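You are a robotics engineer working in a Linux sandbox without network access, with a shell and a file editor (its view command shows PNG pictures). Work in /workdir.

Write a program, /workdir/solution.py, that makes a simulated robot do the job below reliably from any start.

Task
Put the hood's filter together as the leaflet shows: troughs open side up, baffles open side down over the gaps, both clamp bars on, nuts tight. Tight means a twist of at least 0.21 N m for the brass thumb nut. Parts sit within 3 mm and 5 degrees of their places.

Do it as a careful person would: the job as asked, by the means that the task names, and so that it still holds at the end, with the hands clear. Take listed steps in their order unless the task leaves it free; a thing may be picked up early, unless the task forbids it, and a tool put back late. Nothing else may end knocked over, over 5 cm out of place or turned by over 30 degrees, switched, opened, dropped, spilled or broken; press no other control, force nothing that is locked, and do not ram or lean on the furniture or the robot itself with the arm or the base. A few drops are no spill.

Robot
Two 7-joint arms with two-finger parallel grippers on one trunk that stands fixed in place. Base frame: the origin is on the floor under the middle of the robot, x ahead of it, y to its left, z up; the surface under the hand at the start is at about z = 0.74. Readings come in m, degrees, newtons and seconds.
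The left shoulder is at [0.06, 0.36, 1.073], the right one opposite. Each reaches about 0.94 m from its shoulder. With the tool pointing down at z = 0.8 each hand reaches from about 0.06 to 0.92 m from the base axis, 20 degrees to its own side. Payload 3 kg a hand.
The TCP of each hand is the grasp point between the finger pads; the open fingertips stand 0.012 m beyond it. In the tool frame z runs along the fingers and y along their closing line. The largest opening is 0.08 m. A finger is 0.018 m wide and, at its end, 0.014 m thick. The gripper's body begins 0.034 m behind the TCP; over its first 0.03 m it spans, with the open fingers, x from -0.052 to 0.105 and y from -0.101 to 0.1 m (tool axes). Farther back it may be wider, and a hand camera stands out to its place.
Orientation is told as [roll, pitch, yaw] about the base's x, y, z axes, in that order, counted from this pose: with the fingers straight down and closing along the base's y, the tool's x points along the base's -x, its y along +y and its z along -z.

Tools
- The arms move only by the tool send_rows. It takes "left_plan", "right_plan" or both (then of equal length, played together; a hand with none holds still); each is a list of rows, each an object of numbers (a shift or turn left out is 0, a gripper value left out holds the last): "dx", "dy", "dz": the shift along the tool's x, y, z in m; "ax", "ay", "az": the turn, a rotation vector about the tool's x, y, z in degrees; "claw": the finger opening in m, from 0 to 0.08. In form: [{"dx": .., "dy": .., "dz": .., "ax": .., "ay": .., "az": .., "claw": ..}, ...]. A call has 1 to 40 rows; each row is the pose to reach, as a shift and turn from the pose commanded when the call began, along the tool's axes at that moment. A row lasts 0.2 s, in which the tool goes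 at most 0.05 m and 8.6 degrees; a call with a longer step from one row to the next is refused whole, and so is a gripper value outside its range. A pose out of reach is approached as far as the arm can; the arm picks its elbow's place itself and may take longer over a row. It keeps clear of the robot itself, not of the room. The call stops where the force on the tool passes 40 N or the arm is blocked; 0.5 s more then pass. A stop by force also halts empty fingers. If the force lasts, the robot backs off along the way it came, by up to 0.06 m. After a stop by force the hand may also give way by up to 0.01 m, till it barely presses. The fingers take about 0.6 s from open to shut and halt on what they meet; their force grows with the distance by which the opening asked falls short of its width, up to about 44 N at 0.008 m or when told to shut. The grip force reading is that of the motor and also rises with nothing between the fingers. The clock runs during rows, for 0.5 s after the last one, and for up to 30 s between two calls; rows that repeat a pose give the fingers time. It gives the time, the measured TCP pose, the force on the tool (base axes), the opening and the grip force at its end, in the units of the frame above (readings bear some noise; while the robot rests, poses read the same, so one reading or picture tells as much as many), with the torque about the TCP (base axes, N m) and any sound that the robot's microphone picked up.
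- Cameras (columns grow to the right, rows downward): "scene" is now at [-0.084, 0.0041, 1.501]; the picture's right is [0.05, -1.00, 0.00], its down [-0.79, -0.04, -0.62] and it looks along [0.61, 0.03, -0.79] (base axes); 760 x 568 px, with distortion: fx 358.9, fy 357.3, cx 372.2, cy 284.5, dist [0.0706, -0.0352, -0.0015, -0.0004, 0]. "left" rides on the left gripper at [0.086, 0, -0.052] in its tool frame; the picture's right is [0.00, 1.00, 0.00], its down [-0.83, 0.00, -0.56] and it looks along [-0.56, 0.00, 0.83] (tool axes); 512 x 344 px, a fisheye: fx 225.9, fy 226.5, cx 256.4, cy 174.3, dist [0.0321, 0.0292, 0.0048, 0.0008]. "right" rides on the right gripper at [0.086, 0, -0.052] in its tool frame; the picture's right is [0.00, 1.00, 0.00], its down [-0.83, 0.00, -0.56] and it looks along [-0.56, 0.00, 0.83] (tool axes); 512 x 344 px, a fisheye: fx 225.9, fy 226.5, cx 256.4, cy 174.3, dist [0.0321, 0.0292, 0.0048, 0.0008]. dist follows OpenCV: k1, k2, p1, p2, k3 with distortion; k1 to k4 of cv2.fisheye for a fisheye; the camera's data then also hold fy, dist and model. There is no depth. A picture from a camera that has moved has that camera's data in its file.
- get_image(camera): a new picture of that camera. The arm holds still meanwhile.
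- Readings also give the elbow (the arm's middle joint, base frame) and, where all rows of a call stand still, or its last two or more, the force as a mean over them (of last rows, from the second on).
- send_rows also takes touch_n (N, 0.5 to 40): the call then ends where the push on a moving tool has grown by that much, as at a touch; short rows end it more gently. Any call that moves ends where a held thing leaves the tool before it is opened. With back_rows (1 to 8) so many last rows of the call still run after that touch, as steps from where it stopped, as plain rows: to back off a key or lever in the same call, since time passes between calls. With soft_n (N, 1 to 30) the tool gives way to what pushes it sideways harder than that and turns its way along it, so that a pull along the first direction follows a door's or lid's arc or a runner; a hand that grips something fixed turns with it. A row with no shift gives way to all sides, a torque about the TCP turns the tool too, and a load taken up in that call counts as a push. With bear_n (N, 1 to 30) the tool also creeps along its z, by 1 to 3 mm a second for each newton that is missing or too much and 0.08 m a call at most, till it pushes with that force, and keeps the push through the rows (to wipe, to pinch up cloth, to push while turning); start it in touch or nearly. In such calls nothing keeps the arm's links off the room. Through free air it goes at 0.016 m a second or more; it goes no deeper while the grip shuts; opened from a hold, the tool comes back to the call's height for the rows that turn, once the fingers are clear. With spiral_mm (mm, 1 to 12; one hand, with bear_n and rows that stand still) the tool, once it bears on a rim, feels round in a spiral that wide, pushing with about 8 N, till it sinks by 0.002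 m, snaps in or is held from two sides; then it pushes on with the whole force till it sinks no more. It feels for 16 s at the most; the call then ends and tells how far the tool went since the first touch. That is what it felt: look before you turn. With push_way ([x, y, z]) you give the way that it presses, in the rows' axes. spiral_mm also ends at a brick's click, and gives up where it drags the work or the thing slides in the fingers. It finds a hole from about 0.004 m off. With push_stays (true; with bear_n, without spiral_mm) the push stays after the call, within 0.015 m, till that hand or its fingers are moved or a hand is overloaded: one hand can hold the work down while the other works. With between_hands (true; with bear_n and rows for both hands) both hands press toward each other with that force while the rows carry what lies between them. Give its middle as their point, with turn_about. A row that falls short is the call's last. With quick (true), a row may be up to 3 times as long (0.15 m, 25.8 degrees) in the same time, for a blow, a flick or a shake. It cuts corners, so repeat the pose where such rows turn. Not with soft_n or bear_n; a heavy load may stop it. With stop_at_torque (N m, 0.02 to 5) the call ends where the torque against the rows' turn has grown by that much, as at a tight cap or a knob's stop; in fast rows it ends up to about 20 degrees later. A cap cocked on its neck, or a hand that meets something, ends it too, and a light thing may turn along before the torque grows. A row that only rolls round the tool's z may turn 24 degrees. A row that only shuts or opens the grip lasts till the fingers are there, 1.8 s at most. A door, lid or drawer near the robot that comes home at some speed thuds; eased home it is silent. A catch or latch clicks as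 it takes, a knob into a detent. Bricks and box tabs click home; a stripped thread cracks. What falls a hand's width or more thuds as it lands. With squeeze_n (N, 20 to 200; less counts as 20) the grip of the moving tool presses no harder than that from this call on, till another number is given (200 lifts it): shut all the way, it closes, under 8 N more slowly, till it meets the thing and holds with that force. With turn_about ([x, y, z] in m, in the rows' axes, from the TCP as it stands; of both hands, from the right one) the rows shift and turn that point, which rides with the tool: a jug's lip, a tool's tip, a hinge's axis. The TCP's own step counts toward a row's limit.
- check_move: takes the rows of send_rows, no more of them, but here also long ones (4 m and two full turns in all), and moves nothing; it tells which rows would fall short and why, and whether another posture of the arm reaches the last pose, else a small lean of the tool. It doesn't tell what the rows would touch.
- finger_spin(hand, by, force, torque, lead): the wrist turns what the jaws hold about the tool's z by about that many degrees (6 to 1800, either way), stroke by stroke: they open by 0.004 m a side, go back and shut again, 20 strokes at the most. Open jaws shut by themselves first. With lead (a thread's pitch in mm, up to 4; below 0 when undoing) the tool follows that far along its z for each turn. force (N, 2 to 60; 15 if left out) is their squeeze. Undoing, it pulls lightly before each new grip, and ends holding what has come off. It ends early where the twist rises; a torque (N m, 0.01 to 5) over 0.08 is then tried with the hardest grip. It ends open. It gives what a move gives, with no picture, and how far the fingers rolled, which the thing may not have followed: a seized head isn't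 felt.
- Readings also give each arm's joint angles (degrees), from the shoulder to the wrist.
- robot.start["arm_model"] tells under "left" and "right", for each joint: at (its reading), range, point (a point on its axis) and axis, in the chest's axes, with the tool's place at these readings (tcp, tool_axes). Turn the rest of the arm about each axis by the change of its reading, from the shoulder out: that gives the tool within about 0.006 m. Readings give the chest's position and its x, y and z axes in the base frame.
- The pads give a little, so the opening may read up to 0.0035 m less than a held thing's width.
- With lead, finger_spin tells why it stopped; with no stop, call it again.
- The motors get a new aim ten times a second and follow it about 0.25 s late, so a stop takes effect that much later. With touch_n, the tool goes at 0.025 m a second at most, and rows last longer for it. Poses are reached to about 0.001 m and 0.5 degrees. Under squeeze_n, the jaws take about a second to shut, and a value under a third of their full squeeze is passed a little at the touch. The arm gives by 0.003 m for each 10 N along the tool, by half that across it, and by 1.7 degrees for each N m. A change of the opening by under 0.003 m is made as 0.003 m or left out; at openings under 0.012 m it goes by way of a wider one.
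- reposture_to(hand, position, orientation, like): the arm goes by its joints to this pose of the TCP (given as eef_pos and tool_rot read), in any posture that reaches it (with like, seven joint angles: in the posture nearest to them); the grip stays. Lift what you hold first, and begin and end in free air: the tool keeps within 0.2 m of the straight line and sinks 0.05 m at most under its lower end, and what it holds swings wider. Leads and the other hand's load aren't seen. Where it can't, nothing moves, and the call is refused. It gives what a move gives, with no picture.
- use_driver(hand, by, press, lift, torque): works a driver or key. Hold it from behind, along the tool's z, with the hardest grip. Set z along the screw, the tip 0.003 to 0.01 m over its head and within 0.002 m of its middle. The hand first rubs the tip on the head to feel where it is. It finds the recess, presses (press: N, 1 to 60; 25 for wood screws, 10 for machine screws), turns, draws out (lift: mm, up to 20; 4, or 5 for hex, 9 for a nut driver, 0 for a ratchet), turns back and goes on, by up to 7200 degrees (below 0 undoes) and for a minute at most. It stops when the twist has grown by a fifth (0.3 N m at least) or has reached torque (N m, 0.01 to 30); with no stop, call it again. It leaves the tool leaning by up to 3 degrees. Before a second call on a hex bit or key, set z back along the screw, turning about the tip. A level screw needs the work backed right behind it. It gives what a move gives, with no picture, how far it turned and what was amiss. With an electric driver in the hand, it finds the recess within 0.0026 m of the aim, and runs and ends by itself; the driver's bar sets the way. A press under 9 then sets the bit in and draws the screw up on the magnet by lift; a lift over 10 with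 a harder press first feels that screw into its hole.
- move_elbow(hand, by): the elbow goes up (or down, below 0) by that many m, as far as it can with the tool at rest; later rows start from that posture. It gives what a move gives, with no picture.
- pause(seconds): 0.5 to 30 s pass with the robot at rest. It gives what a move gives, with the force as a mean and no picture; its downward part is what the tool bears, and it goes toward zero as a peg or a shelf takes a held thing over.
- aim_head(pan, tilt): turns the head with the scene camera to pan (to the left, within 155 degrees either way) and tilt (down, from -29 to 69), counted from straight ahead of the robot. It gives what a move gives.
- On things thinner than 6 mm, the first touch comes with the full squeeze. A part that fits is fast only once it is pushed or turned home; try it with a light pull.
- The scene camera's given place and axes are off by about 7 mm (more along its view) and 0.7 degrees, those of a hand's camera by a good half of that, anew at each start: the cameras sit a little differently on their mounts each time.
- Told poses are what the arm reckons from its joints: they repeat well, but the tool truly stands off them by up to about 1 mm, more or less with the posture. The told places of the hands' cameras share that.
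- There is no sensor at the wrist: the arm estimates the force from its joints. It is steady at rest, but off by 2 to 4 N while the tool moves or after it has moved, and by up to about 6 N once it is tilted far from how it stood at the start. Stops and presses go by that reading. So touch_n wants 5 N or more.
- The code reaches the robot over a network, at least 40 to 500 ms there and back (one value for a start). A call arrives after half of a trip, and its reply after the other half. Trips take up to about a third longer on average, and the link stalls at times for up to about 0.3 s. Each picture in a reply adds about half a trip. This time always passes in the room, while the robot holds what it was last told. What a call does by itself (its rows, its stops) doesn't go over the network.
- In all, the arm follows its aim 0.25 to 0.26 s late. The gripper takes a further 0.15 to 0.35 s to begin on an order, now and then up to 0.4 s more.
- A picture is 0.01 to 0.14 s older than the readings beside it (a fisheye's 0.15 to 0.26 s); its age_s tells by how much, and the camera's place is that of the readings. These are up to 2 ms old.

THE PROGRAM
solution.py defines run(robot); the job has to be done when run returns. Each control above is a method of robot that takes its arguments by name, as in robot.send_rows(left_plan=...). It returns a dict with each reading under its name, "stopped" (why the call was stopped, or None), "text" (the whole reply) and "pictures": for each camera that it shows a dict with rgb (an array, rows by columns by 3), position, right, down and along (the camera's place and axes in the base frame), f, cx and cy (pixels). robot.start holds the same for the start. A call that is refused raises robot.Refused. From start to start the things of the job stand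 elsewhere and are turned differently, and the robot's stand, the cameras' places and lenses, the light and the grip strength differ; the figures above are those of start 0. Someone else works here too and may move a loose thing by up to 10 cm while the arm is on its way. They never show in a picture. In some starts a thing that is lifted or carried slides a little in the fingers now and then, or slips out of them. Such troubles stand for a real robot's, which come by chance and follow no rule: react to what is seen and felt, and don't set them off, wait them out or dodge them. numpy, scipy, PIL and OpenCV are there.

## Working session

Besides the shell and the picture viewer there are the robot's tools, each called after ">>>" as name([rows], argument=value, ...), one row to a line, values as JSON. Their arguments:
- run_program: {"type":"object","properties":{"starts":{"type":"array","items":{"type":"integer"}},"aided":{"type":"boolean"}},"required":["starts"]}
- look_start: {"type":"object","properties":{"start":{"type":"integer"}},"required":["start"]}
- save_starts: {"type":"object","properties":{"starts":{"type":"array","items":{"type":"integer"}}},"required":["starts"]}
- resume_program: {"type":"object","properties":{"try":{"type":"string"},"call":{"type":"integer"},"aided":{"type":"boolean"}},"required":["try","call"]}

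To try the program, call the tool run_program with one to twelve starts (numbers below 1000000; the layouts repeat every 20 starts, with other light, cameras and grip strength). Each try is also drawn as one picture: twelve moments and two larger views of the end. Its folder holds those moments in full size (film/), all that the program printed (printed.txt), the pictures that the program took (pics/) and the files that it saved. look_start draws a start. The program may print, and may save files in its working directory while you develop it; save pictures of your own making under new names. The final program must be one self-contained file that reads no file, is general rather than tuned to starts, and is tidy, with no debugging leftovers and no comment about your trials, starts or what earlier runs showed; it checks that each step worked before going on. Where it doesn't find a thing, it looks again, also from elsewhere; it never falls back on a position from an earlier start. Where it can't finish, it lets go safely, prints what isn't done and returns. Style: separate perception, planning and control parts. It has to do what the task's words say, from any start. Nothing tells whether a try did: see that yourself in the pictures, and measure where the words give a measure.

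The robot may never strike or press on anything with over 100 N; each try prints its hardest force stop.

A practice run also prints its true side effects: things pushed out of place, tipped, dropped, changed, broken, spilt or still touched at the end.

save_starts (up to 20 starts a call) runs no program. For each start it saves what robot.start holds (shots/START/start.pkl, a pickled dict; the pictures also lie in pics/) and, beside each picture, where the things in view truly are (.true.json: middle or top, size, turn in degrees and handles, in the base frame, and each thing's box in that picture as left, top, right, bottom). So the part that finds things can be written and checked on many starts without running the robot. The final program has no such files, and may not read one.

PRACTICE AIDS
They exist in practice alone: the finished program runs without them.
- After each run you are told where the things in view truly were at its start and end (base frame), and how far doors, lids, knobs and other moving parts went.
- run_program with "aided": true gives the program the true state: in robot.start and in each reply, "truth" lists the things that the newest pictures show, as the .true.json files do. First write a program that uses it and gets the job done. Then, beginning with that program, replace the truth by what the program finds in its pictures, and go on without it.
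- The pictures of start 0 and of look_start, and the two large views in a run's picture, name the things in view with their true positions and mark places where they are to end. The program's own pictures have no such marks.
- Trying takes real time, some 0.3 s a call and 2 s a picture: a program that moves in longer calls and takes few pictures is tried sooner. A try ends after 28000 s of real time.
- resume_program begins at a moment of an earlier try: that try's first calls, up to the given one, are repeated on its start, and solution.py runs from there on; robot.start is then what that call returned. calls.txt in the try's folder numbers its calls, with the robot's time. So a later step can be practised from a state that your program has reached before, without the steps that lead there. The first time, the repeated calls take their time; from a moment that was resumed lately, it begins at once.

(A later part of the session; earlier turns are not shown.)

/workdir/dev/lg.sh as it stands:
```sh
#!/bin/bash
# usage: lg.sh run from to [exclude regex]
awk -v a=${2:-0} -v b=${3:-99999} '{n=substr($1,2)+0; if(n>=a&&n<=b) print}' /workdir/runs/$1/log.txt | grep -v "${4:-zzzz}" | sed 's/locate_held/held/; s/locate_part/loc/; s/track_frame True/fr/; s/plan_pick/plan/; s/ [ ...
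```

```bash
cd /workdir; cat src/c_world.py src/d_plan.py
```

```text
# ======================================================================================
# Perception: what lies where
# ======================================================================================

# The mean rating of its edges from which a thing counts as seen.
SURE = {FRAME: 0.36, TROUGH: 0.5, BAFFLE: 0.45, BAR: 0.3, NUT: 0.33, LEAFLET: 0.5}
CHANNELS = (TROUGH, BAFFLE)
LEVELS = (BOARD, TABLE, BOARD + 0.008)      # what flat parts lie on: a board, the table, the bars' rests


def kin_of(shape):
    """The shapes that look alike from afar."""
    return CHANNELS if shape in CHANNELS else (shape,)


class Part:
    """A part that is not in its place yet."""

    def __init__(self, shape, pose, score=1.0, felt=False):
        self.shape, self.pose, self.score = shape, pose, score
        # How much speaks for this shape rather than its kin; from afar a baffle may look too short.
        self.evidence = max(score - 0.7, 0.02) if shape is BAFFLE else 0.05 * score
        self.picture = None                 # the last one that showed it from close by
        self.felt = felt                    # just touched where it lies in the frame


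def resting_ways(shape, on_frame):
    """The ways in which a part may lie: the height of its middle, its lean, how far it may be off."""
    if shape is NUT:
        flat, tipped = spread_of(3, 3, 1.5, 2, 2), spread_of(3, 3, 3, 12, 12)
        lifts = (0.007, 0.022, 0.026, 0.034, 0.04) if on_frame else (0.012, 0)
        return ([(TABLE + lift + 0.007, np.eye(3), flat) for lift in lifts]
                + [(TABLE + 0.0135 + 0.018 * on_frame, about("z", way) @ about("y", tilt), tipped)
                   for way in range(0, 360, 45) for tilt in (58, 88)])
    leans = [(0.012, 0, 0), (0, 0, 0), (0.02, 0, 0), (0.028, 0, 0),
             (0.008, 0, 5), (0.008, 0, -5), (0.0065, 16, 0), (0.0065, -16, 0)]
    if on_frame:
        leans += [(0.036, 0, 0)] + [(lift + 0.016, roll, pitch) for lift, roll, pitch in leans[4:]]
    return [(TABLE + shape.height / 2 + lift, about("y", pitch) @ about("x", roll), spread_of(6, 4, 3, 4, 2, 2.5))
            for lift, roll, pitch in leans]


def locate_part(pictures, shape, guess, things, on_frame):
    """The best fit over all the ways in which the part may lie where it shows."""
    eye, fits = pictures[-1].camera.p, [fit(pictures, shape, guess, spread_of(3, 3, 3, 4, 2, 2), things)]
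    for height, lean, spread in resting_ways(shape, on_frame):
        middle = eye + (guess.p - eye) * (height - eye[2]) / (guess.p[2] - eye[2])
        fits.append(fit(pictures, shape, Pose(middle, about("z", guess.yaw) @ lean), spread, things))
    found = max(fits, key=lambda each: each.support + 0.2 * each.ends - 0.03 * (each.pose.tilt > 4))
    for level in () if on_frame else LEVELS:
        if found.pose.tilt < 3 and abs(found.pose.p[2] - level - shape.height / 2) < 0.0028:
            return found._replace(pose=Pose.flat(*found.pose.p[:2], level + shape.height / 2, found.pose.yaw))
    return found


def locate_held(picture, shape, hold, things, fresh=False):
    """A held part's pose in the tool's axes, or None. Once gripped, only x, z and pitch can slip."""
    play = 1.0 if fresh else 0.2
    sideways = dict(y=0.7 * play, roll=0.7 * play, yaw=0.5 * play * (shape is not NUT))
    near, far = (fit([picture], shape, picture.tool @ hold, spread_of(x=x, z=z, pitch=pitch, **sideways), things)
                 for x, z, pitch in ((1.5, 0.7, 0.8), (12, 4, 6)))
    found = far if far.support + far.ends > near.support + near.ends + 0.15 else near
    if min(found.support, 1.5 * found.ends) < SURE[shape] * (1 if fresh else 0.5):
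        return None
    seen = picture.tool.inv() @ found.pose
    if shape in CHANNELS and not fresh:     # their sides mirror the frame, so only the near end counts
        ends = shape.edges[np.abs(shape.edges[:, 1, 1]) > 0.7, 0]
        return hold.shifted([seen.apply(ends)[:, 0].max() - hold.apply(ends)[:, 0].max(), 0, 0])
    return seen


def sits_squarely(nut, seat):
    return np.linalg.norm((nut.p - seat.p)[:2]) < 0.005 and nut.tilt < 7


class World:
    """What is known about the things on the table."""

    def __init__(self):
        self.frame = self.leaflet = None
        self.overview = self.front_view = None
        self.references = {}                # for a number of seated parts, the first overview with them
        self.scene_shift = np.zeros(3)      # the scene camera's error, as the hands' cameras tell it
        self.loose, self.seated, self.tight = [], [], []
        self.blanks = []                    # things that a close look showed to be no parts
        self.failures = []                  # sides and tool poses of grasps that did not work

    def on_frame(self, pose):
        return room_around(pose.p, FRAME, self.frame) < 0.03

    def assembly(self, skip=None):
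        return [(assembled(*(place for place in self.seated if place is not skip)), self.frame)]

    def track_frame(self, pictures, things=()):
        """Fits the frame where it was, or else where it has been moved. False if it isn't seen."""
        def fit_at(guess, views):
            return fit(views, assembled(*self.seated), Pose.flat(*guess.p[:2], TABLE, guess.yaw),
                       spread_of(4, 4, 0.8, 0.25, 0.25, 1.2), things)

        found = fit_at(self.frame, pictures)
        if min(found.support, found.latest) < SURE[FRAME] + 0.08:
            guesses = (self.frame, find_frame(pictures[-1], self.frame))
            fits = [fit_at(guess, pictures[-1:]) for guess in guesses if guess]
            found = max(found, *fits, key=lambda each: each.latest + 0.05 * (each is found))
        if found.latest > SURE[FRAME]:
            self.frame = found.pose
        return found.latest > SURE[FRAME]

    def take_overview(self, picture):
        """Keeps a scene picture and finds the leaflet in it; a hand's picture refines its distance."""
        seen = find_frame(picture, self.frame) or self.frame
        if self.overview is None:
            self.scene_shift = self.frame.p - seen.p
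            picture.camera = picture.camera.shifted(self.scene_shift)
        elif np.linalg.norm(seen.p - self.frame.p) > 0.02:
            self.frame, self.references = seen, {}
        self.overview = picture
        self.references.setdefault(len(self.seated), picture)
        self.leaflet = find_leaflet(picture, self.frame) or self.leaflet
        if self.leaflet and self.front_view:
            found = fit([self.front_view], LEAFLET, self.leaflet, spread_of(8, yaw=1.5), self.assembly(), (24, 8))
            if found.support > SURE[LEAFLET]:
                self.leaflet = found.pose

    def survey(self, picture, shape, earlier):
        """Adds the loose parts that a picture shows, keeping what is known of the earlier ones."""
        sightings = [sighting for shapes, least in ((CHANNELS, 0.55), ((BAR,), 0.42), ((NUT,), 0.42))
                     for sighting in find_parts(picture, shapes, self.frame, self.seated, self.leaflet, least=least)]
        if picture is self.overview and shape in CHANNELS:
            fallen = find_fallen(picture, self.references[len(self.seated)], shape, self.frame)
            sightings = [(1.0, shape, fallen)] * bool(fallen) + sightings
        for score, kind, pose in sightings:
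            def here(parts):
                return [part for part in parts if part.shape in kin_of(kind)
                        and np.linalg.norm((part.pose.p - pose.p)[:2]) < 0.025]
            if not here(self.loose) and len(here(self.blanks)) < (1 if score < 0.8 else 3):
                known = [part for part in here(earlier) if part.picture]
                self.loose.append(known[0] if known else Part(kind, pose, score))

    def wanted(self, shape):
        return sum(place.shape is shape and place not in self.seated for place in PLACES)

    def candidates(self, shape):
        """The parts of a shape, and the most doubtful look-alikes if there are too many of those."""
        parts = []
        for kind in kin_of(shape):
            alike = sorted((part for part in self.loose if part.shape is kind), key=lambda part: -part.evidence)
            parts += alike if kind is shape else alike[self.wanted(kind):]
        return parts

    def examine(self, part, pictures):
        """Finds a part in close pictures, where it was or where it has gone. False if it isn't seen.

        Pictures from before it was moved are taken off the list."""
        kin = [shape for shape in kin_of(part.shape) if self.wanted(shape)]
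        hits = find_parts(pictures[-1], kin, self.frame, self.seated, self.leaflet, around(part.pose.p, 0.24), 0.3)
        guesses = sorted((pose for _, _, pose in hits), key=lambda pose: np.linalg.norm(pose.p - part.pose.p))
        for guess in [part.pose] * bool(part.picture or self.on_frame(part.pose)) + guesses[:3]:
            evidence = part.evidence * (room_around(guess.p, part.shape, part.pose) < 0.005)
            for first in range(len(pictures)):
                fits = {shape: locate_part(pictures[first:], shape, guess, self.assembly(), self.on_frame(guess))
                        for shape in kin}
                rating = {shape: found.support + 0.01 * found.ends * found.end_count
                          + evidence * (shape is part.shape) for shape, found in fits.items()}
                shape = max(kin, key=rating.get)
                if self.is_loose(shape, fits[shape]):
                    part.evidence = rating[shape] - min(rating.values())
                    part.shape, part.pose, part.picture, part.score = shape, fits[shape].pose, pictures[-1], 1.0
                    self.loose = [other for other in self.loose if other is part or other.shape not in kin
                                  or room_around(other.pose.p, shape, part.pose) > -0.005]
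                    del pictures[:first]
                    return True
        return False

    def is_loose(self, shape, found):
        """Whether a fit is a good one, and not of a part that is in its place already."""
        seats = [self.frame @ place.seat for place in self.seated if place.shape in kin_of(shape)]
        return (min(found.support, found.latest, 2 * found.ends) > SURE[shape] and found.count > 30
                and all(np.linalg.norm(found.pose.p - seat.p) > 0.009 for seat in seats))

    def level_under(self, points, part):
        """The height of what lies under each of the points, apart from the part itself."""
        level = np.full(len(points), TABLE)
        if part.picture:
            on_board = part.picture.pixels(points * (1, 1, 0) + BOARD * UP)
            level[part.picture.sample(part.picture.layer("board"), on_board[None])[0] > 0.5] = BOARD
        for shape, pose in self.assembly() + [(other.shape, other.pose) for other in self.loose if other is not part]:
            local = pose.inv().apply(points)[:, None, :2]
            over = ((local > shape.boxes[:, 0, :2] - 2 * MM) & (local < shape.boxes[:, 1, :2] + 2 * MM)).all(2)
            level = np.maximum(level, np.where(over, pose.p[2] + shape.boxes[:, 1, 2], 0).max(1))
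        return level

    def find_nut_on(self, place, pictures, drop):
        """Whether the nut sits squarely on its stud, and its pose; drop is how far down it should have run."""
        seat = (self.frame @ place.seat).raised(-drop)
        found = fit(pictures, NUT, seat, spread_of(2.5, 2.5, 2.5, 3, 3), self.assembly(place))
        return sits_squarely(found.pose, seat) and found.support > 0.7 * SURE[NUT], found.pose


# ======================================================================================
# Planning: grasps and the way round the leaflet
# ======================================================================================

# The openings are for taking a part, letting it go and feeling its top; rise is the TCP's height over
# its middle.
Grip = namedtuple("Grip", "opening release feel rise")
GRIPS = {TROUGH: Grip(0.050, 0.047, 0.028, 0.0075), BAFFLE: Grip(0.050, 0.046, 0.018, 0.0075),
         BAR: Grip(0.036, 0.034, 0.013, 0.009), NUT: Grip(0.040, 0.038, None, 0.0085)}
FINGER_TIP = 0.012                          # beyond the TCP
SHALLOWEST = 0.0065                         # how far a grasp may be drawn back
HOVER = 0.06                                # height from which a hand looks and travels
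LEAN_RANGE = (-18.0, 38.0)                  # how far a hand may pitch just above the table
ROOM_AT_LEAFLET, LONGEST_DRAW = 0.068, 0.034    # from the far stud to the leaflet's foot


def box_points(x, y, z):
    axes = [np.linspace(low, high, math.ceil((high - low) / 30) + 1) for low, high in (x, y, z)]
    return np.stack(np.meshgrid(*axes), -1).reshape(-1, 3) * MM


HAND_POINTS = np.concatenate([box_points((-9, 9), (-40, 40), (-34, 12)),
                              box_points((-20, 20), (-100, 100), (-100, -34)),
                              box_points((-53, 105), (-20, 20), (-90, -38)),
                              box_points((-60, 60), (-60, 60), (-260, -100))])


def leaflet_gap(leaflet, tool, points=HAND_POINTS):
    """How far points that ride with the tool stay from the leaflet and its prop."""
    if leaflet is None:
        return 1.0
    x, y, z = (leaflet.inv() @ tool).apply(points).T
    face = (LEAFLET_LEAN * z - x) / math.hypot(1, LEAFLET_LEAN)
    return np.max([face, np.abs(y) - LEAFLET_HALF_WIDTH, z - LEAFLET_HEIGHT, x - 0.2], axis=0).min()


def way_round(side, start, goal, leaflet, points=HAND_POINTS):
    """Goals that lead to goal: straight, or else past the front of the leaflet."""
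    goals = [goal]
    enough = min(0.02, *(leaflet_gap(leaflet, end, points) - 0.002 for end in (start, goal)))
    for front in (0.08, 0.13, 0.18):
        if min(leaflet_gap(leaflet, pose, points) for pose in interpolate(side, start, goals, 0.02)) > enough:
            break
        goals = [end.shifted(-leaflet.R[:, 0] * max(0.0, leaflet.inv().apply(end.p)[0] + front))
                 for end in (start, goal)] + [goal]
    return goals


def draw_needed(world):
    """How far the frame has to come forward for a hand to fit over its far stud."""
    if world.leaflet is None:
        return 0.0
    x, y, _ = world.leaflet.inv().apply((world.frame @ FAR_NUT.seat).p)
    return min(ROOM_AT_LEAFLET + x, LONGEST_DRAW) if abs(y) < LEAFLET_HALF_WIDTH + 0.1 else 0.0


def finger_tips(tool, shape):
    """Points on the ground that the finger tips cover while they shut on a part."""
    reach = np.linspace(shape.width / 2 + 0.003, GRIPS[shape].opening / 2 + 0.014, 6)
    return tool.apply([(x, side * y, FINGER_TIP) for x in np.linspace(-0.009, 0.009, 5)
                       for side in (-1, 1) for y in reach])


class Grasp:
    """A way to take a part: the tool's pose, and the part's pose in the tool's axes."""

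    def __init__(self, world, part, tool, body, cost, lean=None):
        tips = finger_tips(tool, part.shape)
        above_table, above_all = (max(0.0, np.max(level + 0.0015 - tips[:, 2]))
                                  for level in (TABLE, world.level_under(tips, part)))
        self.tool = tool.backed(above_all if above_all < SHALLOWEST else above_table)
        self.part, self.hold, self.hover = part, self.tool.inv() @ body, self.tool.backed(HOVER)
        self.cost = cost + 2000 * min(above_all, SHALLOWEST) + 20 * (above_all >= SHALLOWEST)
        self.lean = lean                    # the pitch at which to set it down first, if it has to be


def long_grasps(world, arm, part):
    """Across the middle of a channel or bar, or somewhat along it. A channel's near end has to be in view."""
    lead = max(0.0, part.shape.length / 2 - arm.mount.p[0]) * (part.shape in CHANNELS)
    for flip in (0, 180):
        body = part.pose @ Pose.flat(0, 0, 0, flip)
        for extra in (0.0, 0.018, 0.036, 0.054):
            tool = body @ Pose((-lead - extra, 0, GRIPS[part.shape].rise), TOOL_DOWN)
            yield Grasp(world, part, tool, body, 250 * extra)


def nut_grasps(world, arm, part):
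    """Across the rim. A nut that is tipped, or needs a leaning hand, is laid flat first."""
    tipped = part.pose.tilt > 20
    axis = part.pose.R[:, 2] if tipped else UP
    facing = math.degrees(math.atan2(-axis[1], -axis[0]))
    middle = part.pose.p + 0.002 * axis + 0.004 * tipped * unit(axis * (1, 1, 0))
    for yaw in (facing, facing + 180) if tipped else range(0, 360, 30):
        for pitch in (0, -14, 14, 24, 34) if tipped else (0, 26):
            tool = tool_pose(middle, yaw, pitch).backed(GRIPS[NUT].rise - 0.002)
            side = tool.R[:, 1]
            body = Pose(part.pose.p, np.array([np.cross(side, axis), side, axis]).T)
            tilt = part.pose.tilt * tipped * (1 if yaw == facing else -1)
            lean = float(np.clip(pitch + tilt, *LEAN_RANGE)) if tipped or pitch else None
            cost = 0.0 if lean is None else 20 + 0.1 * abs(pitch) + max(0, abs(pitch + tilt - lean) - 52)
            yield Grasp(world, part, tool, body, cost, lean)


def failure_cost(world, arm, tool):
    """Grasps that are like ones which have failed cost the more, the more alike they are."""
    cost = 0.0
    for side, failed in world.failures:
        distance = np.linalg.norm(tool.p - failed.p)
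        cost += 3 * (distance < 0.06)
        if side == arm.side and distance < 0.012 and angle_between(tool.R[:, 2], failed.R[:, 2]) < 8:
            cost += 8 + 8 * (angle_between(tool.R[:, 0], failed.R[:, 0]) < 10)
    return cost


def grasp_cost(world, arm, grasp, shape):
    """What speaks against a grasp, apart from the arm's reach."""
    part, tool = grasp.part, grasp.tool
    yaw, now = split_yaw(arm.side, tool.R)[0], split_yaw(arm.side, arm.pose.R)[0]
    return (grasp.cost + failure_cost(world, arm, tool) - 100 * world.on_frame(part.pose)
            + 40 * (1 - part.score) + 40 * (part.shape is not shape)
            + 2500 * np.clip(0.01 - leaflet_gap(world.leaflet, tool), 0, 0.03)
            + 60 * max(0.0, arm.sign * (world.frame.p[1] - tool.p[1]))
            + 10 * np.linalg.norm(part.pose.p - world.frame.p)
            + 0.03 * abs(yaw - 0.7 * YAW_MIDDLE[arm.side]) + 0.02 * abs(yaw - now))


def seat_tools(side, seat, hold):
    """The tool poses that put a held part in its seat, either way round; the handier one first."""
    tools = [seat @ Pose.flat(0, 0, 0, flip) @ hold.inv() for flip in (0, 180)]
    return sorted(tools, key=lambda tool: abs(split_yaw(side, tool.R)[0] - 0.3 * YAW_MIDDLE[side]))


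def lookout(frame, place, tool, height):
    """A pose near a seat from which the camera sees the frame's walls past the held part.

    A channel's near end then stands out over the wall, where it shows against something other than steel."""
    back, inward = {TROUGH: (0.038, 0), BAFFLE: (0.026, 0), BAR: (0.05, 0.035), NUT: (0.05, 0.012)}[place.shape]
    return tool.raised(height).shifted(back * tool.R[:, 0] - inward * np.sign(place.seat.p[0]) * frame.R[:, 0])


def destinations(world, side, grasp, place):
    """Where the tool may take a grasped part: to its place, or to a free spot on a board."""
    if grasp.lean is None:
        return seat_tools(side, world.frame @ place.seat, grasp.hold)
    spot = find_free_spot(world.overview, np.array([max(grasp.tool.p[0], 0.44), 0.9 * grasp.tool.p[1]]))
    yaws = split_yaw(side, grasp.tool.R)[0], 0.0, YAW_MIDDLE[side]
    return [tool_pose(spot + 0.017 * UP, yaw, grasp.lean) for yaw in yaws]


Plan = namedtuple("Plan", "arm grasp destination cost")


def plan_pick(world, arms, parts, place, first_cost=lambda arm: 0.0):
    """The cheapest way to grasp one of the parts and take it to its destination, or None."""
    options = [(grasp_cost(world, arm, grasp, place.shape) + first_cost(arm), arm, grasp)
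               for arm in arms for part in parts
               for grasp in (nut_grasps if part.shape is NUT else long_grasps)(world, arm, part)]
    best = None
    for cost, arm, grasp in sorted(options, key=lambda option: option[0]):
        if best and best.cost < cost + 1:
            break
        way = way_round(arm.side, arm.pose, grasp.hover, world.leaflet)
        margin, q = arm.kinematics.route(arm.joints, arm.pose, way, [grasp.tool])
        for tool in destinations(world, arm.side, grasp, place) if margin > 0 else ():
            way = way_round(arm.side, grasp.hover, tool.raised(HOVER), world.leaflet)
            onward = arm.kinematics.route(q, grasp.hover, way, [tool])[0]
            total = cost + 10 * max(0.0, SAFE_MARGIN - min(margin, onward))
            if best is None or total < best.cost:
                best = Plan(arm, grasp, tool, total)
            if onward > min(margin, SAFE_MARGIN):
                break
    return best
```

```bash
cd /workdir; cat src/d_kin.py src/e_arm.py dev/hooks.py dev/x_batch.py
```

```text
# ======================================================================================
# Planning: postures and paths
# ======================================================================================

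ROW_SHIFT, ROW_TURN = 0.045, 8.0            # longest step from one row to the next
YAW_MIDDLE = {"left": -70.0, "right": 70.0}  # middle of each wrist's range of yaw
LOWEST_ELBOW = 1.12
GOOD_MARGIN, SAFE_MARGIN, LEAST_MARGIN = 8.0, 6.5, 2.0      # degrees to the joints' limits
MOST_LEGS = 4

Leg = namedtuple("Leg", "swing count last margin posture")


def split_yaw(side, R):
    """A tool orientation as a yaw within the wrist's range and the lean that remains."""
    upright = Pose(R=R @ TOOL_DOWN)
    yaw = YAW_MIDDLE[side] + wrap(upright.yaw - YAW_MIDDLE[side])
    return yaw, turn_vector(about("z", -yaw) @ upright.R)


def interpolate(side, start, goals, shift=ROW_SHIFT, degrees=ROW_TURN):
    """Poses along straight lines through the goals, turning the way the wrist allows."""
    poses = []
    for goal in goals:
        (yaw0, lean0), (yaw1, lean1) = split_yaw(side, start.R), split_yaw(side, goal.R)
        swing = math.hypot(yaw1 - yaw0, math.degrees(np.linalg.norm(lean1 - lean0)))
        count = max(1, math.ceil(max(np.linalg.norm(goal.p - start.p) / shift, swing / degrees)))
        for k in np.arange(1, count + 1) / count:
            R = about("z", yaw0 + k * (yaw1 - yaw0)) @ turn(lean0 + k * (lean1 - lean0))
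            poses.append(Pose(start.p + k * (goal.p - start.p), R @ TOOL_DOWN))
        start = goal
    return poses


class Kinematics:
    """The joints of one arm. All methods take a stack of postures, in radians."""

    def __init__(self, start, side):
        model, chest = start["arm_model"][side], np.array(start["chest axes"]).T
        origin = np.array(start["chest position"])
        self.side = side
        self.zero = np.radians(model["at"])
        self.limits = np.radians(model["range"])
        self.points = np.array(model["point"]) @ chest.T + origin
        self.axes = unit(np.array(model["axis"]) @ chest.T)
        self.tool = Pose(chest @ model["tcp"] + origin, chest @ np.array(model["tool_axes"]).T)
        self.cross = np.array([np.cross(np.eye(3), axis) for axis in self.axes])

    def forward(self, q):
        """Tool positions, tool axes, Jacobians and elbow positions."""
        R, t = np.tile(np.eye(3), (len(q), 1, 1)), np.zeros((len(q), 3))
        points, axes = [], []
        for point, axis, K, angle in zip(self.points, self.axes, self.cross, (q - self.zero).T):
            points.append(R @ point + t)
            axes.append(R @ axis)
            angle = angle[:, None, None]
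            R = R @ (np.eye(3) + np.sin(angle) * K + (1 - np.cos(angle)) * (K @ K))
            t = points[-1] - R @ point
        p, points, axes = R @ self.tool.p + t, np.stack(points, 1), np.stack(axes, 1)
        jacobian = np.concatenate([np.cross(axes, p[:, None] - points), axes], 2)
        return p, R @ self.tool.R, jacobian.transpose(0, 2, 1), points[:, 3]

    def follow(self, q, pose, rounds=2):
        """The least joint motion that brings the tool to a nearby pose, and its margin."""
        for _ in range(rounds):
            p, R, J, elbow = self.forward(q)
            spin = 0.5 * np.cross(R.transpose(0, 2, 1), pose.R.T).sum(1)
            error = np.concatenate([pose.p - p, spin], 1)
            JT = J.transpose(0, 2, 1)
            step = (JT @ np.linalg.solve(J @ JT + 2e-5 * np.eye(6), error[..., None]))[..., 0]
            q = q + step / np.maximum(1, np.abs(step).max(1, keepdims=True) / 0.4)
        return q, np.where(np.linalg.norm(error[:, :3], axis=1) > 0.004, -30.0, self.margin(q, elbow))

    def margin(self, q, elbow):
        """Degrees left to the nearest joint limit, a stretched arm or an elbow in the way."""
        joints = np.degrees(np.minimum(q - self.limits[:, 0], self.limits[:, 1] - q).min(1))
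        stretch = (np.degrees(q[:, 3]) - 30.0) / 2
        outward = elbow[:, 1] * np.sign(self.points[0, 1])
        return np.min([joints, stretch, 200 * (elbow[:, 2] - LOWEST_ELBOW), 200 * (outward - 0.02)], axis=0)

    def track(self, q, poses):
        """The postures while the tool runs through the poses, and their smallest margins so far."""
        steps = [(q, np.full(len(q), 90.0))]
        for pose in poses:
            steps.append(self.follow(steps[-1][0], pose))
        postures, margins = map(np.array, zip(*steps))
        return postures, np.minimum.accumulate(margins)

    def swivels(self, q, stride=0.16, count=22):
        """Postures with the same tool pose as q, in order; also the index of q among them."""
        p, R, J, elbow = self.forward(q[None])
        pose, way = Pose(p[0], R[0]), np.linalg.svd(J[0])[2][-1]
        least = min(1.0, self.margin(q[None], elbow)[0])
        ends, ways = np.array([q, q]), np.array([way, -way])
        sides, alive = ([], []), np.array([True, True])
        for _ in range(count):
            ends, margins = self.follow(ends + stride * ways, pose)
            alive &= margins > least
            if not alive.any():
                break
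            for k in np.flatnonzero(alive):
                sides[k].append(ends[k])
            null = np.linalg.svd(self.forward(ends)[2])[2][:, -1]
            ways = null * np.sign((null * ways).sum(1, keepdims=True))
        return np.array(sides[1][::-1] + [q] + sides[0]), len(sides[1])

    def leg(self, q, poses, then, may_split):
        """The next leg of a path: a swing of the elbow, then as many poses as that allows.

        The poses in then follow without another swing."""
        family, here = q[None], 0
        postures, margins = self.track(family, poses + then)
        if margins[-1, 0] < GOOD_MARGIN:
            family, here = self.swivels(q)
            postures, margins = self.track(family, poses + then)
        effort = 0.12 * np.abs(np.arange(len(family)) - here)
        best, count = np.argmax(np.minimum(margins[-1], GOOD_MARGIN + 4) - effort), len(poses)
        reach = (margins[1:count + 1] > LEAST_MARGIN + 1).sum(0)
        last = not (may_split and margins[-1, best] < LEAST_MARGIN + 2 and reach.any())
        if not last:
            best = np.argmax((reach > 0) * (reach + 9 - effort))
            count = reach[best]
        stops = np.linspace(here, best, math.ceil(abs(best - here) / 6) + 1)[1:].round().astype(int)
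        return Leg(family[stops], count, last, margins[-1 if last else count, best], postures[count, best])

    def route(self, q, start, goals, then):
        """The smallest margin on the way through the goals and then on, and the posture at the goals' end."""
        poses, then = interpolate(self.side, start, goals), interpolate(self.side, goals[-1], then)
        margin = 90.0
        for k in range(MOST_LEGS):
            leg = self.leg(q, poses, then, k < MOST_LEGS - 1)
            margin, q, poses = min(margin, leg.margin), leg.posture, poses[leg.count:]
            if leg.last:
                break
        return margin, q


# ======================================================================================
# Control: one arm
# ======================================================================================

ROW_KEYS = ("dx", "dy", "dz", "ax", "ay", "az")
MOST_ROWS = 40


class Arm:
    """One arm with its gripper and its camera."""

    def __init__(self, robot, side):
        self.robot, self.side = robot, side
        self.sign = 1 if side == "left" else -1
        self.kinematics = Kinematics(robot.start, side)
        self.home = tool_pose((0.42, 0.56 * self.sign, 0.98))
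        self.read(robot.start)
        self.mount = self.pose.inv() @ told_camera(robot.start["pictures"][side])

    def read(self, reply):
        def get(key):
            return reply[f"{self.side}_{key}"]
        turned = Rotation.from_euler("xyz", get("tool_rot"), degrees=True).as_matrix()
        self.pose = Pose(get("eef_pos"), turned @ TOOL_DOWN)
        self.joints = np.radians(get("joint angles"))
        self.width = get("width")
        self.stopped = reply.get("stopped")
        self.reply = reply

    def send(self, rows, **options):
        self.read(self.robot.send_rows(**{f"{self.side}_plan": rows}, **options))

    def rows(self, poses, claw=None):
        rows = []
        for pose in poses:
            step = self.pose.step_to(pose)
            rows.append(dict(zip(ROW_KEYS, map(float, np.r_[step[:3], np.degrees(step[3:])]))))
            if claw is not None:
                rows[-1]["claw"] = float(claw)
        return rows

    def move(self, *goals, claw=None, **options):
        """Straight through the goals. False if something stopped it or it fell short."""
        for _ in range(8):
            poses = interpolate(self.side, self.pose, goals)
            turns = np.array([np.linalg.norm(self.pose.step_to(pose)[3:]) for pose in poses])
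            count = int(min([MOST_ROWS, len(poses), *np.flatnonzero(turns > 2.9)]))
            self.send(self.rows(poses[:count], claw), **options)
            if self.stopped or not self.near(poses[count - 1], 0.008, 3.0):
                return False
            if count == len(poses):
                return True
            goals = poses[count:]
        return False

    def feel_to(self, goal, slack, push):
        """Moves till a touch. One that comes more than slack before the goal has to bear a second push."""
        self.move(goal, touch_n=push)
        if self.stopped and np.linalg.norm(goal.p - self.pose.p) > slack:
            self.move(goal, touch_n=push + 2)

    def near(self, pose, distance, degrees):
        step = self.pose.step_to(pose)
        return (np.linalg.norm(step[:3]) < distance
                and np.linalg.norm(step[3:]) < math.radians(degrees))

    def swing(self, postures):
        """Swings the elbow through the postures while the tool stays where it is."""
        pose = self.pose
        angles = Rotation.from_matrix(pose.R @ TOOL_DOWN).as_euler("xyz", degrees=True)
        for q in postures:
            try:
                self.read(self.robot.reposture_to(hand=self.side, position=pose.p.tolist(),
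                                                  orientation=angles.tolist(), like=np.degrees(q).tolist()))
            except self.robot.Refused:
                return

    def travel(self, goals, then=(), claw=None):
        """Through the goals in free air, arriving in a posture from which the poses in then can follow."""
        poses, then = interpolate(self.side, self.pose, goals), interpolate(self.side, goals[-1], then)
        for k in range(MOST_LEGS + 2):
            leg = self.kinematics.leg(self.joints, poses, then, k < MOST_LEGS + 1)
            self.swing(leg.swing)
            if leg.count == 0 or self.move(*poses[:leg.count], claw=claw):
                if leg.last:
                    return True
                poses = poses[leg.count:]
            elif self.stopped:
                break
            else:                           # the arm fell short: go on from there, in another posture
                steps = np.array([self.pose.step_to(pose) for pose in poses[:leg.count]])
                reached = np.linalg.norm(steps / spread_of(45, 45, 45, 8, 8, 8), axis=1).argmin()
                poses = interpolate(self.side, self.pose, poses[reached:])
        return False

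    def grip(self, opening):
        self.send([{"claw": float(opening)}])

    def rest(self):
        self.read(self.robot.pause(seconds=0.5))

    def holds(self, shape):
        return -0.005 < self.width - shape.width < 0.003

    def look(self):
        self.rest()
        data = self.robot.get_image(camera=self.side)["pictures"][self.side]
        return Picture(data, self.pose @ self.mount, self.pose, self.width)


# ---------------- development hooks ----------------
import pickle, traceback, builtins, time
LOG = open('log.txt', 'w'); NOW = {'t': 0, 'n': 0, 'truth': [], 'pic': 0}
def note(*a): print(f"[{NOW['n']} {NOW['t']:.0f}s]", *a, file=LOG, flush=True)
def print(*a, **k):
    if 'file' in k: return builtins.print(*a, **k)
    note('>>>>', *a); builtins.print(f"[{NOW['n']} {NOW['t']:.0f}s]", *a); NOW['pic'] += 1
    if NOW['pic'] >= ABORT: raise Abort()
class Abort(Exception): pass
ABORT = 8
def pf(pose):
    e = Rotation.from_matrix(pose.R).as_euler('xyz', degrees=True)
    return f'({pose.p[0]*1000:.1f},{pose.p[1]*1000:.1f},{pose.p[2]*1000:.1f}|{e[0]:.1f},{e[1]:.1f},{e[2]:.1f})'
def sf(step): return '(' + ','.join(f'{v:.1f}' for v in step * [1000, 1000, 1000, 57.3, 57.3, 57.3]) + ')'
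def tf(pose): return pf(Pose(pose.p, pose.R @ TOOL_DOWN))
def true_of(name, pose):
    c = [t for t in NOW['truth'] if t['name'].split()[-1] == name]
    if not c: return ''
    t = min(c, key=lambda t: np.linalg.norm(t['centre'] - pose.p))
    d = (pose.p - t['centre']) * 1000
    return f" err {d[0]:.1f},{d[1]:.1f},{d[2] + 21 * (name == 'frame'):.1f} /{wrap(pose.yaw - t['yaw'], 90):.1f} T{t['tilt']},{t['centre'][2]*1000:.0f}"
class Recorder:
    def __init__(self, robot):
        self.r, self.start, self.Refused = robot, robot.start, robot.Refused
        self.f = open('rec.pkl', 'wb'); pickle.dump(robot.start, self.f); NOW['truth'] = robot.start.get('truth', [])
    def __getattr__(self, name):
        def call(**k):
            NOW['n'] += 1
            try: r = getattr(self.r, name)(**k)
            except self.Refused as e:
                note('REFUSED', name, str(e)[:200]); pickle.dump((name, k, 'refused'), self.f); raise
            pickle.dump((name, k, r), self.f); self.f.flush()
            NOW['t'] = r.get('t', NOW['t'])
            if name == 'get_image': NOW['truth'] = r.get('truth', [])
            said = [l for l in r.get('text', '').split('\n') if any(w in l.lower() for w in ('sound', 'heard', 'spiral', 'rolled', 'strokes', 'stopped', 'short', 'felt', 'first touch'))]
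            said = [l for l in said if 'as much as was asked' not in l]
            if said or name in ('finger_spin',): note('  ', name, ' / '.join(said)[:330])
            return r
        return call
def spy(owner, name, say):
    old = getattr(owner, name) if not isinstance(owner, dict) else owner[name]
    def new(*a, **k):
        r = old(*a, **k); s = say(r, *a, **k)
        if s: note(name, s); LAST.clear()
        return r
    setattr(owner, name, new) if not isinstance(owner, dict) else owner.__setitem__(name, new)
CAM = Pose((0.086, 0, -0.052), np.array([[0, 1, 0], [-.8256, 0, -.5643], [-.5643, 0, .8256]]).T)
G = globals(); LAST = []
spy(G, 'fit', lambda r, *a, **k: LAST.append(r) or LAST.__delitem__(slice(0, -3)))
sup = lambda n: ' sup ' + ','.join(f'{f.support:.2f}|{f.latest:.2f}|{f.ends:.2f}/{f.count}' for f in LAST[-n:])
spy(G, 'locate_part', lambda r, P, s, *a: f'{s.name} n{len(P)} {pf(r.pose)} sup {r.support:.2f}|{r.latest:.2f}|{r.ends:.2f}/{r.count}' + true_of(s.name, r.pose))
spy(G, 'locate_held', lambda r, P, s, h, *a, **k: f'{s.name} ' + (tf(r) + true_of(s.name, P.tool @ r) if r else 'NONE') + sup(2))
spy(G, 'calibrate', lambda r, S, m, g: f'mount {pf(CAM.inv() @ r[0])} frame {pf(r[1])} worst {r[2]:.1f} sup {[round(float(f.support), 2) for _, f in S]}' + true_of('frame', r[1]))
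spy(World, 'take_overview', lambda r, w, p: pf(w.frame) + (' leaf ' + pf(w.frame.inv() @ w.leaflet) if w.leaflet else '') + f' draw {draw_needed(w)*1000:.0f}')
spy(G, 'plan_pick', lambda r, *a: f'{r.arm.side} {r.grasp.part.shape.name} {tf(r.grasp.tool)} cost {r.grasp.cost:.0f}/{r.cost:.0f} lean {r.grasp.lean} to {tf(r.destination)}' if r else 'NONE')
spy(World, 'track_frame', lambda r, w, P, *a: f'{r} n{len(P)} {pf(w.frame)}' + sup(3) + true_of('frame', w.frame))
spy(World, 'find_nut_on', lambda r, w, pl, P, drop: f'{pl.name} {r[0]} {sf((w.frame @ pl.seat).step_to(r[1]))} drop {drop*1000:.1f}' + sup(1) + true_of('nut', r[1]))
spy(World, 'survey', lambda r, w, p, s, e: ' '.join(f'{x.shape.name[:3]}{x.score:.2f}({x.pose.p[0]:.2f},{x.pose.p[1]:.2f})' for x in w.loose if x.shape in kin_of(s)))
spy(G, 'find_fallen', lambda r, p, b, s, f: r and pf(r) + true_of(s.name, r))
spy(Job, 'lower', lambda r, j, pl, tool: f'{pl.name} {r*1000:.1f} rest {sf(tool.step_to(j.arm.pose))} w {j.arm.width} F {j.arm.reply[j.arm.side+"_ft_force"]}')
spy(Job, 'feel_top', lambda r, j, pl, pose: f'{pl.name} {r[0]} excess {(r[1].p[2] - TABLE - pl.seat.p[2])*1000:.1f}')
spy(Arm, 'grip', lambda r, a, o: f'{o} -> {a.width} at {tf(a.pose)}')
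spy(Arm, 'move', lambda r, a, *g, **k: not r and 'touch_n' not in k and f'fell short {sf(g[-1].step_to(a.pose))} {k} q {np.degrees(a.joints).round().tolist()}')
# checkpoints for resume_program
SHAPES = {s.name: s for s in (TROUGH, BAFFLE, BAR, NUT)}
raw = lambda p: None if p is None else (p.p.tolist(), p.R.tolist())
cook = lambda r: None if r is None else Pose(*r)
def dump_state(job):
    w = job.world
    return dict(frame=raw(w.frame), leaflet=raw(w.leaflet), shift=w.scene_shift.tolist(), seated=[p.name for p in w.seated], tight=[p.name for p in w.tight],
                mounts=[raw(a.mount) for a in job.arms],
                arm=job.arm and job.arms.index(job.arm), draws=job.draws)
def load_state(job, s):
    w = job.world; by = {p.name: p for p in PLACES}
    w.frame, w.leaflet, w.scene_shift = cook(s['frame']), cook(s['leaflet']), np.array(s['shift'])
    w.seated, w.tight = [by[n] for n in s['seated']], [by[n] for n in s['tight']]
    for a, m in zip(job.arms, s['mounts']): a.mount = cook(m)
    job.arm = None if s['arm'] is None else job.arms[s['arm']]
    job.ready, job.draws = True, s['draws']
_advance = Job.advance
def advance(job, place):
    note('==== ' + place.name)
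    with open('states.txt', 'a') as f: builtins.print(NOW['n'], repr(dump_state(job)), file=f)
    return _advance(job, place)
Job.advance = advance
STATE = None
def run(robot):
    try:
        if STATE:
            robot.start['arm_model'] = STATE['arm_model']
            robot.start['pictures'] = {s: dict(position=[0, 0, 0], right=[1, 0, 0], down=[0, 1, 0], along=[0, 0, 1]) for s in ('left', 'right')}
        job = Job(Recorder(robot))
        if STATE: load_state(job, STATE); NOW['n'] = STATE['n']
        job.run()
    except Abort: pass
    except Exception:
        note(traceback.format_exc()); raise
import os, random
FRAMES = LAYOUTS
def layout(job):
    f = [t for t in job.robot.start['truth'] if t['name'] == 'filter frame'][0]
    return min(range(20), key=lambda i: np.linalg.norm(np.array(FRAMES[i]) - f['centre']))
DROPS = {}
def inject(job, kinds, each):
    """Opens the fingers on the way to the frame."""
    global ABORT; ABORT = 60
    rnd = random.Random(layout(job)); old = Job.line_up
    def line_up(job, place, tool):
        if place.shape in kinds and DROPS.get(place.name, 0) < each:
            DROPS[place.name] = DROPS.get(place.name, 0) + 1
            goal = lookout(job.world.frame, place, tool, HOVER); job.rise()
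            start = goal @ Pose.flat(0, 0, 0, 0) if DROPS[place.name] > 1 else job.arm.pose
            path = interpolate(job.arm.side, job.arm.pose, [goal], 0.01)
            path = [p for p in path if room_around(p.p, FRAME, job.world.frame) < 0.02] or [goal]
            at = rnd.choice(path + [goal] * (len(path) // 5))
            job.go(at); job.arm.grip(place.shape.width + 0.008); note('INJECTED DROP', tf(job.arm.pose))
            job.arm.rest(); job.check_grip()
        return old(job, place, tool)
    Job.line_up = line_up
    real = World.examine
    def examine(w, part, pictures):
        kept, before = list(pictures), part.pose
        ok = real(w, part, pictures)
        ts = [t for t in NOW['truth'] if t['name'].split()[-1] == part.shape.name]
        t = min(ts, key=lambda t: np.linalg.norm(t['centre'] - before.p), default=None)
        if t and w.on_frame(before) and part.shape in CHANNELS and (not ok or np.linalg.norm(part.pose.p - t['centre']) > 0.005):
            pictures[:] = kept
            fits = [fit(pictures, part.shape, Pose(t['centre'], about('z', t['yaw'] + 90) @ turn(math.radians(t['tilt']) * np.array([math.cos(a), math.sin(a), 0]))), spread_of(1, 1, 1, 3, 1.5, 1), w.assembly()) for a in np.arange(8) * math.pi / 4]
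            best = max(fits, key=lambda f: f.support + 0.2 * f.ends); part.pose, part.picture = best.pose, pictures[-1]
            note('TRUTH USED', ok, pf(best.pose), f'{best.support:.2f}|{best.ends:.2f}'); return True
        return ok
    World.examine = examine
    seen = G['find_fallen']
    def fallen(picture, before, shape, frame):
        r = seen(picture, before, shape, frame)
        seats = [(frame @ p.seat).p for p in job.world.seated]
        ts = [t for t in NOW['truth'] if t['name'].split()[-1] == shape.name and room_around(np.array(t['centre']), FRAME, frame) < 0.03 and all(np.linalg.norm(s - t['centre']) > 0.008 for s in seats)]
        if ts and (r is None or np.linalg.norm((r.p - ts[0]['centre'])[:2]) > 0.04):
            note('TRUTH USED for fallen', ts[0]['centre']); return Pose.flat(*ts[0]['centre'], ts[0]['yaw'] + 90)
        return r
    G['find_fallen'] = fallen
def torque_test(job):
    job.use(job.arms[0]); arm, robot = job.arm, job.robot
    def truth():
        t = robot.get_image(camera=arm.side)['truth']
        return [(x['centre'][:2] if x['name'][-1] == 'e' else x['centre'][2], x['yaw']) for x in t if x['name'].endswith('frame') or (x['name'].endswith('nut') and np.linalg.norm(x['centre'] - arm.pose.p) < .05)]
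    def say(tag, look=False):
        arm.read(robot.pause(seconds=0.5)); r = arm.reply
        note('TQ', tag, r[arm.side + '_tool_rot'][2], 'T', r[arm.side + '_torque'][2], r[arm.side + '_grip_force'], truth() if look else '')
    def over():
        job.rise(); tool, pics = job.stand_over(NEAR_NUT, 0.006)
        ok, pose = job.world.find_nut_on(NEAR_NUT, pics, 0.006)
        job.reach_down(Pose(pose.p + 0.0085 * UP, tool.R))
    def ramp_test(n):
        for k in range(2): arm.send([{'az': 1.0}]); say(' free')
        arm.send([{'claw': 0.0}], squeeze_n=200); say(' gripped', True)
        for k in range(n):
            arm.send([{'az': 1.0}]); say(f' step', k in (1, n - 1))
        arm.grip(0.038); say(' open')
    def spin(torque):
        arm.read(robot.finger_spin(hand=arm.side, by=45, force=40, torque=torque, lead=1.0))
        note('TQ SPIN', torque, arm.stopped, arm.reply.get('fingers rolled')); say('spun', True); arm.grip(0.038)
    over(); ramp_test(5)
    for torque in (0.35, 0.5, 0.65):
        over(); spin(torque)
    over(); ramp_test(5); job.park()
_run = Job.run
def batch(job):
    k = layout(job); note('layout', k, os.getcwd())
    if k in (1, 5, 8, 12): inject(job, CHANNELS, 2); PLACES_RUN = 7
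    if k in (6,): inject(job, (BAR, NUT), 2)
    if k in (1, 5, 8, 12):
        fin = job.finished; job.finished = lambda p: p.shape not in CHANNELS or fin(p)
    _run(job)
    if k in (0, 16, 7) and len(job.world.tight) == 2: torque_test(job)
Job.run = batch
```

```bash
cd /workdir; ls runs | tail -14; W=170 dev/lg.sh 016_start0 300 420
```

```text
014_start4
015_start13
016_start0
016_start1
016_start10
016_start12
016_start14
016_start16
016_start17
016_start3
016_start5
016_start6
016_start7
016_start8
[300] grip .0 -> .0228 at (372.4,36.3,772.4|-.0,-.1,-85.4)
[302] held bar (.3,.1,8.0|-.0,.3,-.3) err .5,-.4,.4 /-.1 T0,764 sup .51|.51|.81/107,.52|.52|.80/107
[306] fr n1 (543.4,26.3,740.2|.1,-.0,5.6) sup .66|.66|.65/125 err .4,.3,.2 /.6 T0,761
[306] held bar (-.2,.1,8.4|-.0,.3,-.3) err .5,-1.0,.2 /.6 T0,830 sup .73|.73|.69/109,.73|.73|.68/108
[309] track_frame False n2 (543.4,26.3,740.2|.1,-.0,5.6) sup .44|.26|.43/74,.32|.32|.21/35,.26|.26|.31/65 err .4,.3,.2 /.6 T0,761
[313] fr n1 (543.6,24.3,738.5|-.0,-.1,5.5) sup .70|.70|.76/132 err .6,-1.7,-1.5 /.5 T0,761
[313] held bar (-.4,.2,8.5|-.0,.3,-.3) err 1.7,.6,.1 /-.1 T0,862 sup .68|.68|.74/109,.68|.68|.74/109
[316] fr n1 (543.3,26.1,740.1|.0,-.0,5.6) sup .65|.65|.64/123 err .3,.1,.1 /.6 T0,761
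[316] held bar (-.5,.2,8.6|-.0,.4,-.3) err .0,-1.7,-.0 /.6 T0,828 sup .74|.74|.78/107,.74|.74|.78/107
[319] track_frame False n2 (543.3,26.1,740.1|.0,-.0,5.6) sup .45|.26|.43/73,.36|.36|.23/34,.34|.34|.40/75 err .3,.1,.1 /.6 T0,761
[323] fr n1 (543.7,24.3,738.8|-.0,-.1,5.5) sup .69|.69|.74/132 err .7,-1.7,-1.2 /.5 T0,761
[323] held bar (-.6,.2,8.6|-.0,.4,-.3) err 1.1,.2,.4 /-.0 T0,861 sup .68|.68|.78/109,.68|.68|.78/109
[326] fr n1 (543.6,26.1,740.1|.1,-.0,5.6) sup .65|.65|.65/122 err .6,.1,.1 /.6 T0,761
[326] held bar (-.6,.2,8.6|-.0,.4,-.3) err .3,-1.8,-.3 /.4 T0,828 sup .73|.73|.71/107,.73|.73|.71/107
[329] track_frame False n2 (543.6,26.1,740.1|.1,-.0,5.6) sup .45|.24|.44/72,.35|.35|.23/34,.31|.31|.37/72 err .6,.1,.1 /.6 T0,761
[333] fr n1 (543.5,24.4,738.6|.0,-.1,5.5) sup .68|.68|.73/134 err .5,-1.6,-1.4 /.5 T0,761
[333] held bar (-.6,.2,8.6|-.0,.3,-.3) err .9,.1,.3 /.5 T0,861 sup .67|.67|.63/109,.67|.67|.63/109
[336] fr n1 (543.5,26.1,740.3|-.0,-.0,5.7) sup .65|.65|.63/123 err .5,.1,.3 /.7 T0,761
[336] held bar (-.5,.2,8.7|-.0,.5,-.3) err .1,-1.2,.0 /.1 T0,828 sup .73|.73|.76/107,.73|.73|.76/107
[339] track_frame False n2 (543.5,26.1,740.3|-.0,-.0,5.7) sup .45|.25|.42/73,.35|.35|.22/34,.22|.22|.29/57 err .5,.1,.3 /.7 T0,761
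[343] fr n1 (543.4,24.4,738.6|.0,-.1,5.5) sup .68|.68|.72/133 err .4,-1.6,-1.4 /.5 T0,761
[343] held bar (-.5,.2,8.7|-.0,.4,-.3) err 1.5,.0,-.6 /-.1 T0,862 sup .67|.67|.69/109,.67|.67|.69/109
[343] >>>> Trying again: the bar does not stay over its place.
[347] grip .036 -> .0359 at (372.0,36.7,772.3|.2,-.4,-85.6)
[348] ==== near bar
[354] take_overview (543.4,24.4,738.6|.0,-.1,5.5) leaf (150.7,-20.1,1.0|-.1,.1,-11.0) draw 8
[354] survey bar0.85(.37,.03) bar0.84(.32,.03)
[354] plan left bar (367.5,35.0,772.0|.0,.0,-84.0) cost 0/21 lean None to (449.7,15.4,777.4|.1,.0,-84.5)
[357] loc bar n1 (374.5,12.5,764.0|.0,.0,-85.3) sup .50|.50|.20/167 err 2.5,-25.5,.0 /-.3 T0,764
[357] plan left bar (374.5,12.5,773.0|.0,.0,-85.3) cost 0/4 lean None to (449.7,15.4,777.4|.1,.0,-84.5)
[360] loc bar n2 (372.6,30.2,764.0|.0,.0,-85.4) sup .53|.47|.41/146 err .6,-7.8,.0 /-.4 T0,764
[360] plan left bar (372.6,30.2,773.0|.0,.0,-85.4) cost 0/3 lean None to (449.7,15.4,777.4|.1,.0,-84.5)
[363] loc bar n2 (372.2,37.1,764.0|.0,.0,-85.4) sup .60|.61|.81/146 err .2,-.9,.0 /-.4 T0,764
[363] plan left bar (372.2,37.1,773.0|.0,.0,-85.4) cost 0/3 lean None to (449.7,15.4,777.4|.1,.0,-84.5)
[367] grip .0 -> .0228 at (371.9,37.3,772.9|-.1,-.2,-85.1)
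[369] held bar (-.0,.1,8.3|-.1,.4,.2) err -.0,-.8,.6 /-.3 T0,764 sup .52|.52|.91/107,.53|.53|.91/108
[373] fr n1 (543.5,26.2,740.3|.1,-.1,5.6) sup .65|.65|.66/124 err .5,.2,.3 /.6 T0,761
[373] held bar (-.6,.1,8.7|-.1,.4,.2) err -.1,-.8,.7 /.1 T0,829 sup .71|.71|.76/108,.71|.71|.75/108
[376] track_frame False n2 (543.5,26.2,740.3|.1,-.1,5.6) sup .46|.24|.44/74,.35|.35|.23/34,.28|.28|.33/66 err .5,.2,.3 /.6 T0,761
[380] fr n1 (543.4,24.6,738.6|-.0,-.1,5.4) sup .67|.67|.72/133 err .4,-1.4,-1.4 /.4 T0,761
[380] held bar (-.8,.2,8.8|-.1,.5,.2) err 1.0,.2,-.4 /.2 T0,862 sup .66|.66|.68/107,.66|.66|.68/107
[383] fr n1 (543.6,26.2,740.1|.1,-.0,5.6) sup .65|.65|.64/123 err .6,.2,.1 /.6 T0,761
[383] held bar (-.9,.1,8.8|-.1,.5,.2) err .7,-.8,.1 /-.3 T1,827 sup .72|.72|.80/108,.72|.72|.80/108
[386] track_frame False n2 (543.6,26.2,740.1|.1,-.0,5.6) sup .44|.26|.41/73,.33|.33|.21/35,.34|.34|.40/85 err .6,.2,.1 /.6 T0,761
[390] fr n1 (543.7,24.4,738.7|-.0,-.1,5.5) sup .65|.65|.68/133 err .7,-1.6,-1.3 /.5 T0,761
[390] held bar (-1.0,.2,8.9|-.1,.6,.2) err 1.1,.4,-.3 /.1 T0,862 sup .68|.68|.76/107,.68|.68|.76/107
[393] fr n1 (543.7,25.8,740.1|.1,-.0,5.6) sup .64|.64|.64/123 err .7,-.2,.1 /.6 T0,761
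[393] held bar (-1.0,.1,8.9|-.1,.5,.2) err .1,-1.1,-.2 /.5 T0,828 sup .73|.73|.83/108,.73|.73|.82/108
[396] track_frame False n2 (543.7,25.8,740.1|.1,-.0,5.6) sup .44|.26|.42/72,.35|.35|.24/33,.29|.29|.35/67 err .7,-.2,.1 /.6 T0,761
[400] fr n1 (543.7,24.3,738.7|.0,-.2,5.5) sup .68|.68|.70/133 err .7,-1.7,-1.3 /.5 T0,761
[400] held bar (-1.0,.2,8.9|-.1,.6,.1) err 1.1,-.2,-.3 /.5 T0,861 sup .68|.68|.78/107,.67|.67|.78/107
[403] fr n1 (543.8,26.0,740.3|.1,-.0,5.6) sup .66|.66|.64/123 err .8,.0,.3 /.6 T0,761
[403] held bar (-1.1,.2,8.9|-.1,.6,.1) err .4,-1.7,-.2 /-.3 T0,828 sup .71|.71|.75/107,.71|.71|.75/107
[406] track_frame False n2 (543.8,26.0,740.3|.1,-.0,5.6) sup .44|.26|.41/74,.34|.34|.21/35,.30|.30|.35/77 err .8,.0,.3 /.6 T0,761
[410] fr n1 (543.7,24.2,738.7|.1,-.1,5.4) sup .66|.66|.68/133 err .7,-1.8,-1.3 /.4 T0,761
[410] held bar (-1.0,.2,8.9|-.1,.6,.1) err 1.8,-.1,-.0 /.5 T0,861 sup .67|.67|.73/107,.67|.67|.73/107
[410] >>>> Trying again: the bar does not stay over its place.
[414] grip .036 -> .0359 at (372.7,38.2,772.9|-.0,-.6,-85.2)
[415] ==== near bar
[418] take_overview (543.7,24.2,738.7|.1,-.1,5.4) leaf (150.8,-17.7,1.0|-.1,.1,-10.9) draw 9
[418] survey bar0.86(.37,.03) bar0.83(.32,.03)
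[418] plan left bar (370.0,35.0,772.0|.0,.0,-84.0) cost 0/20 lean None to (450.0,15.3,777.4|.1,.1,-84.6)
```

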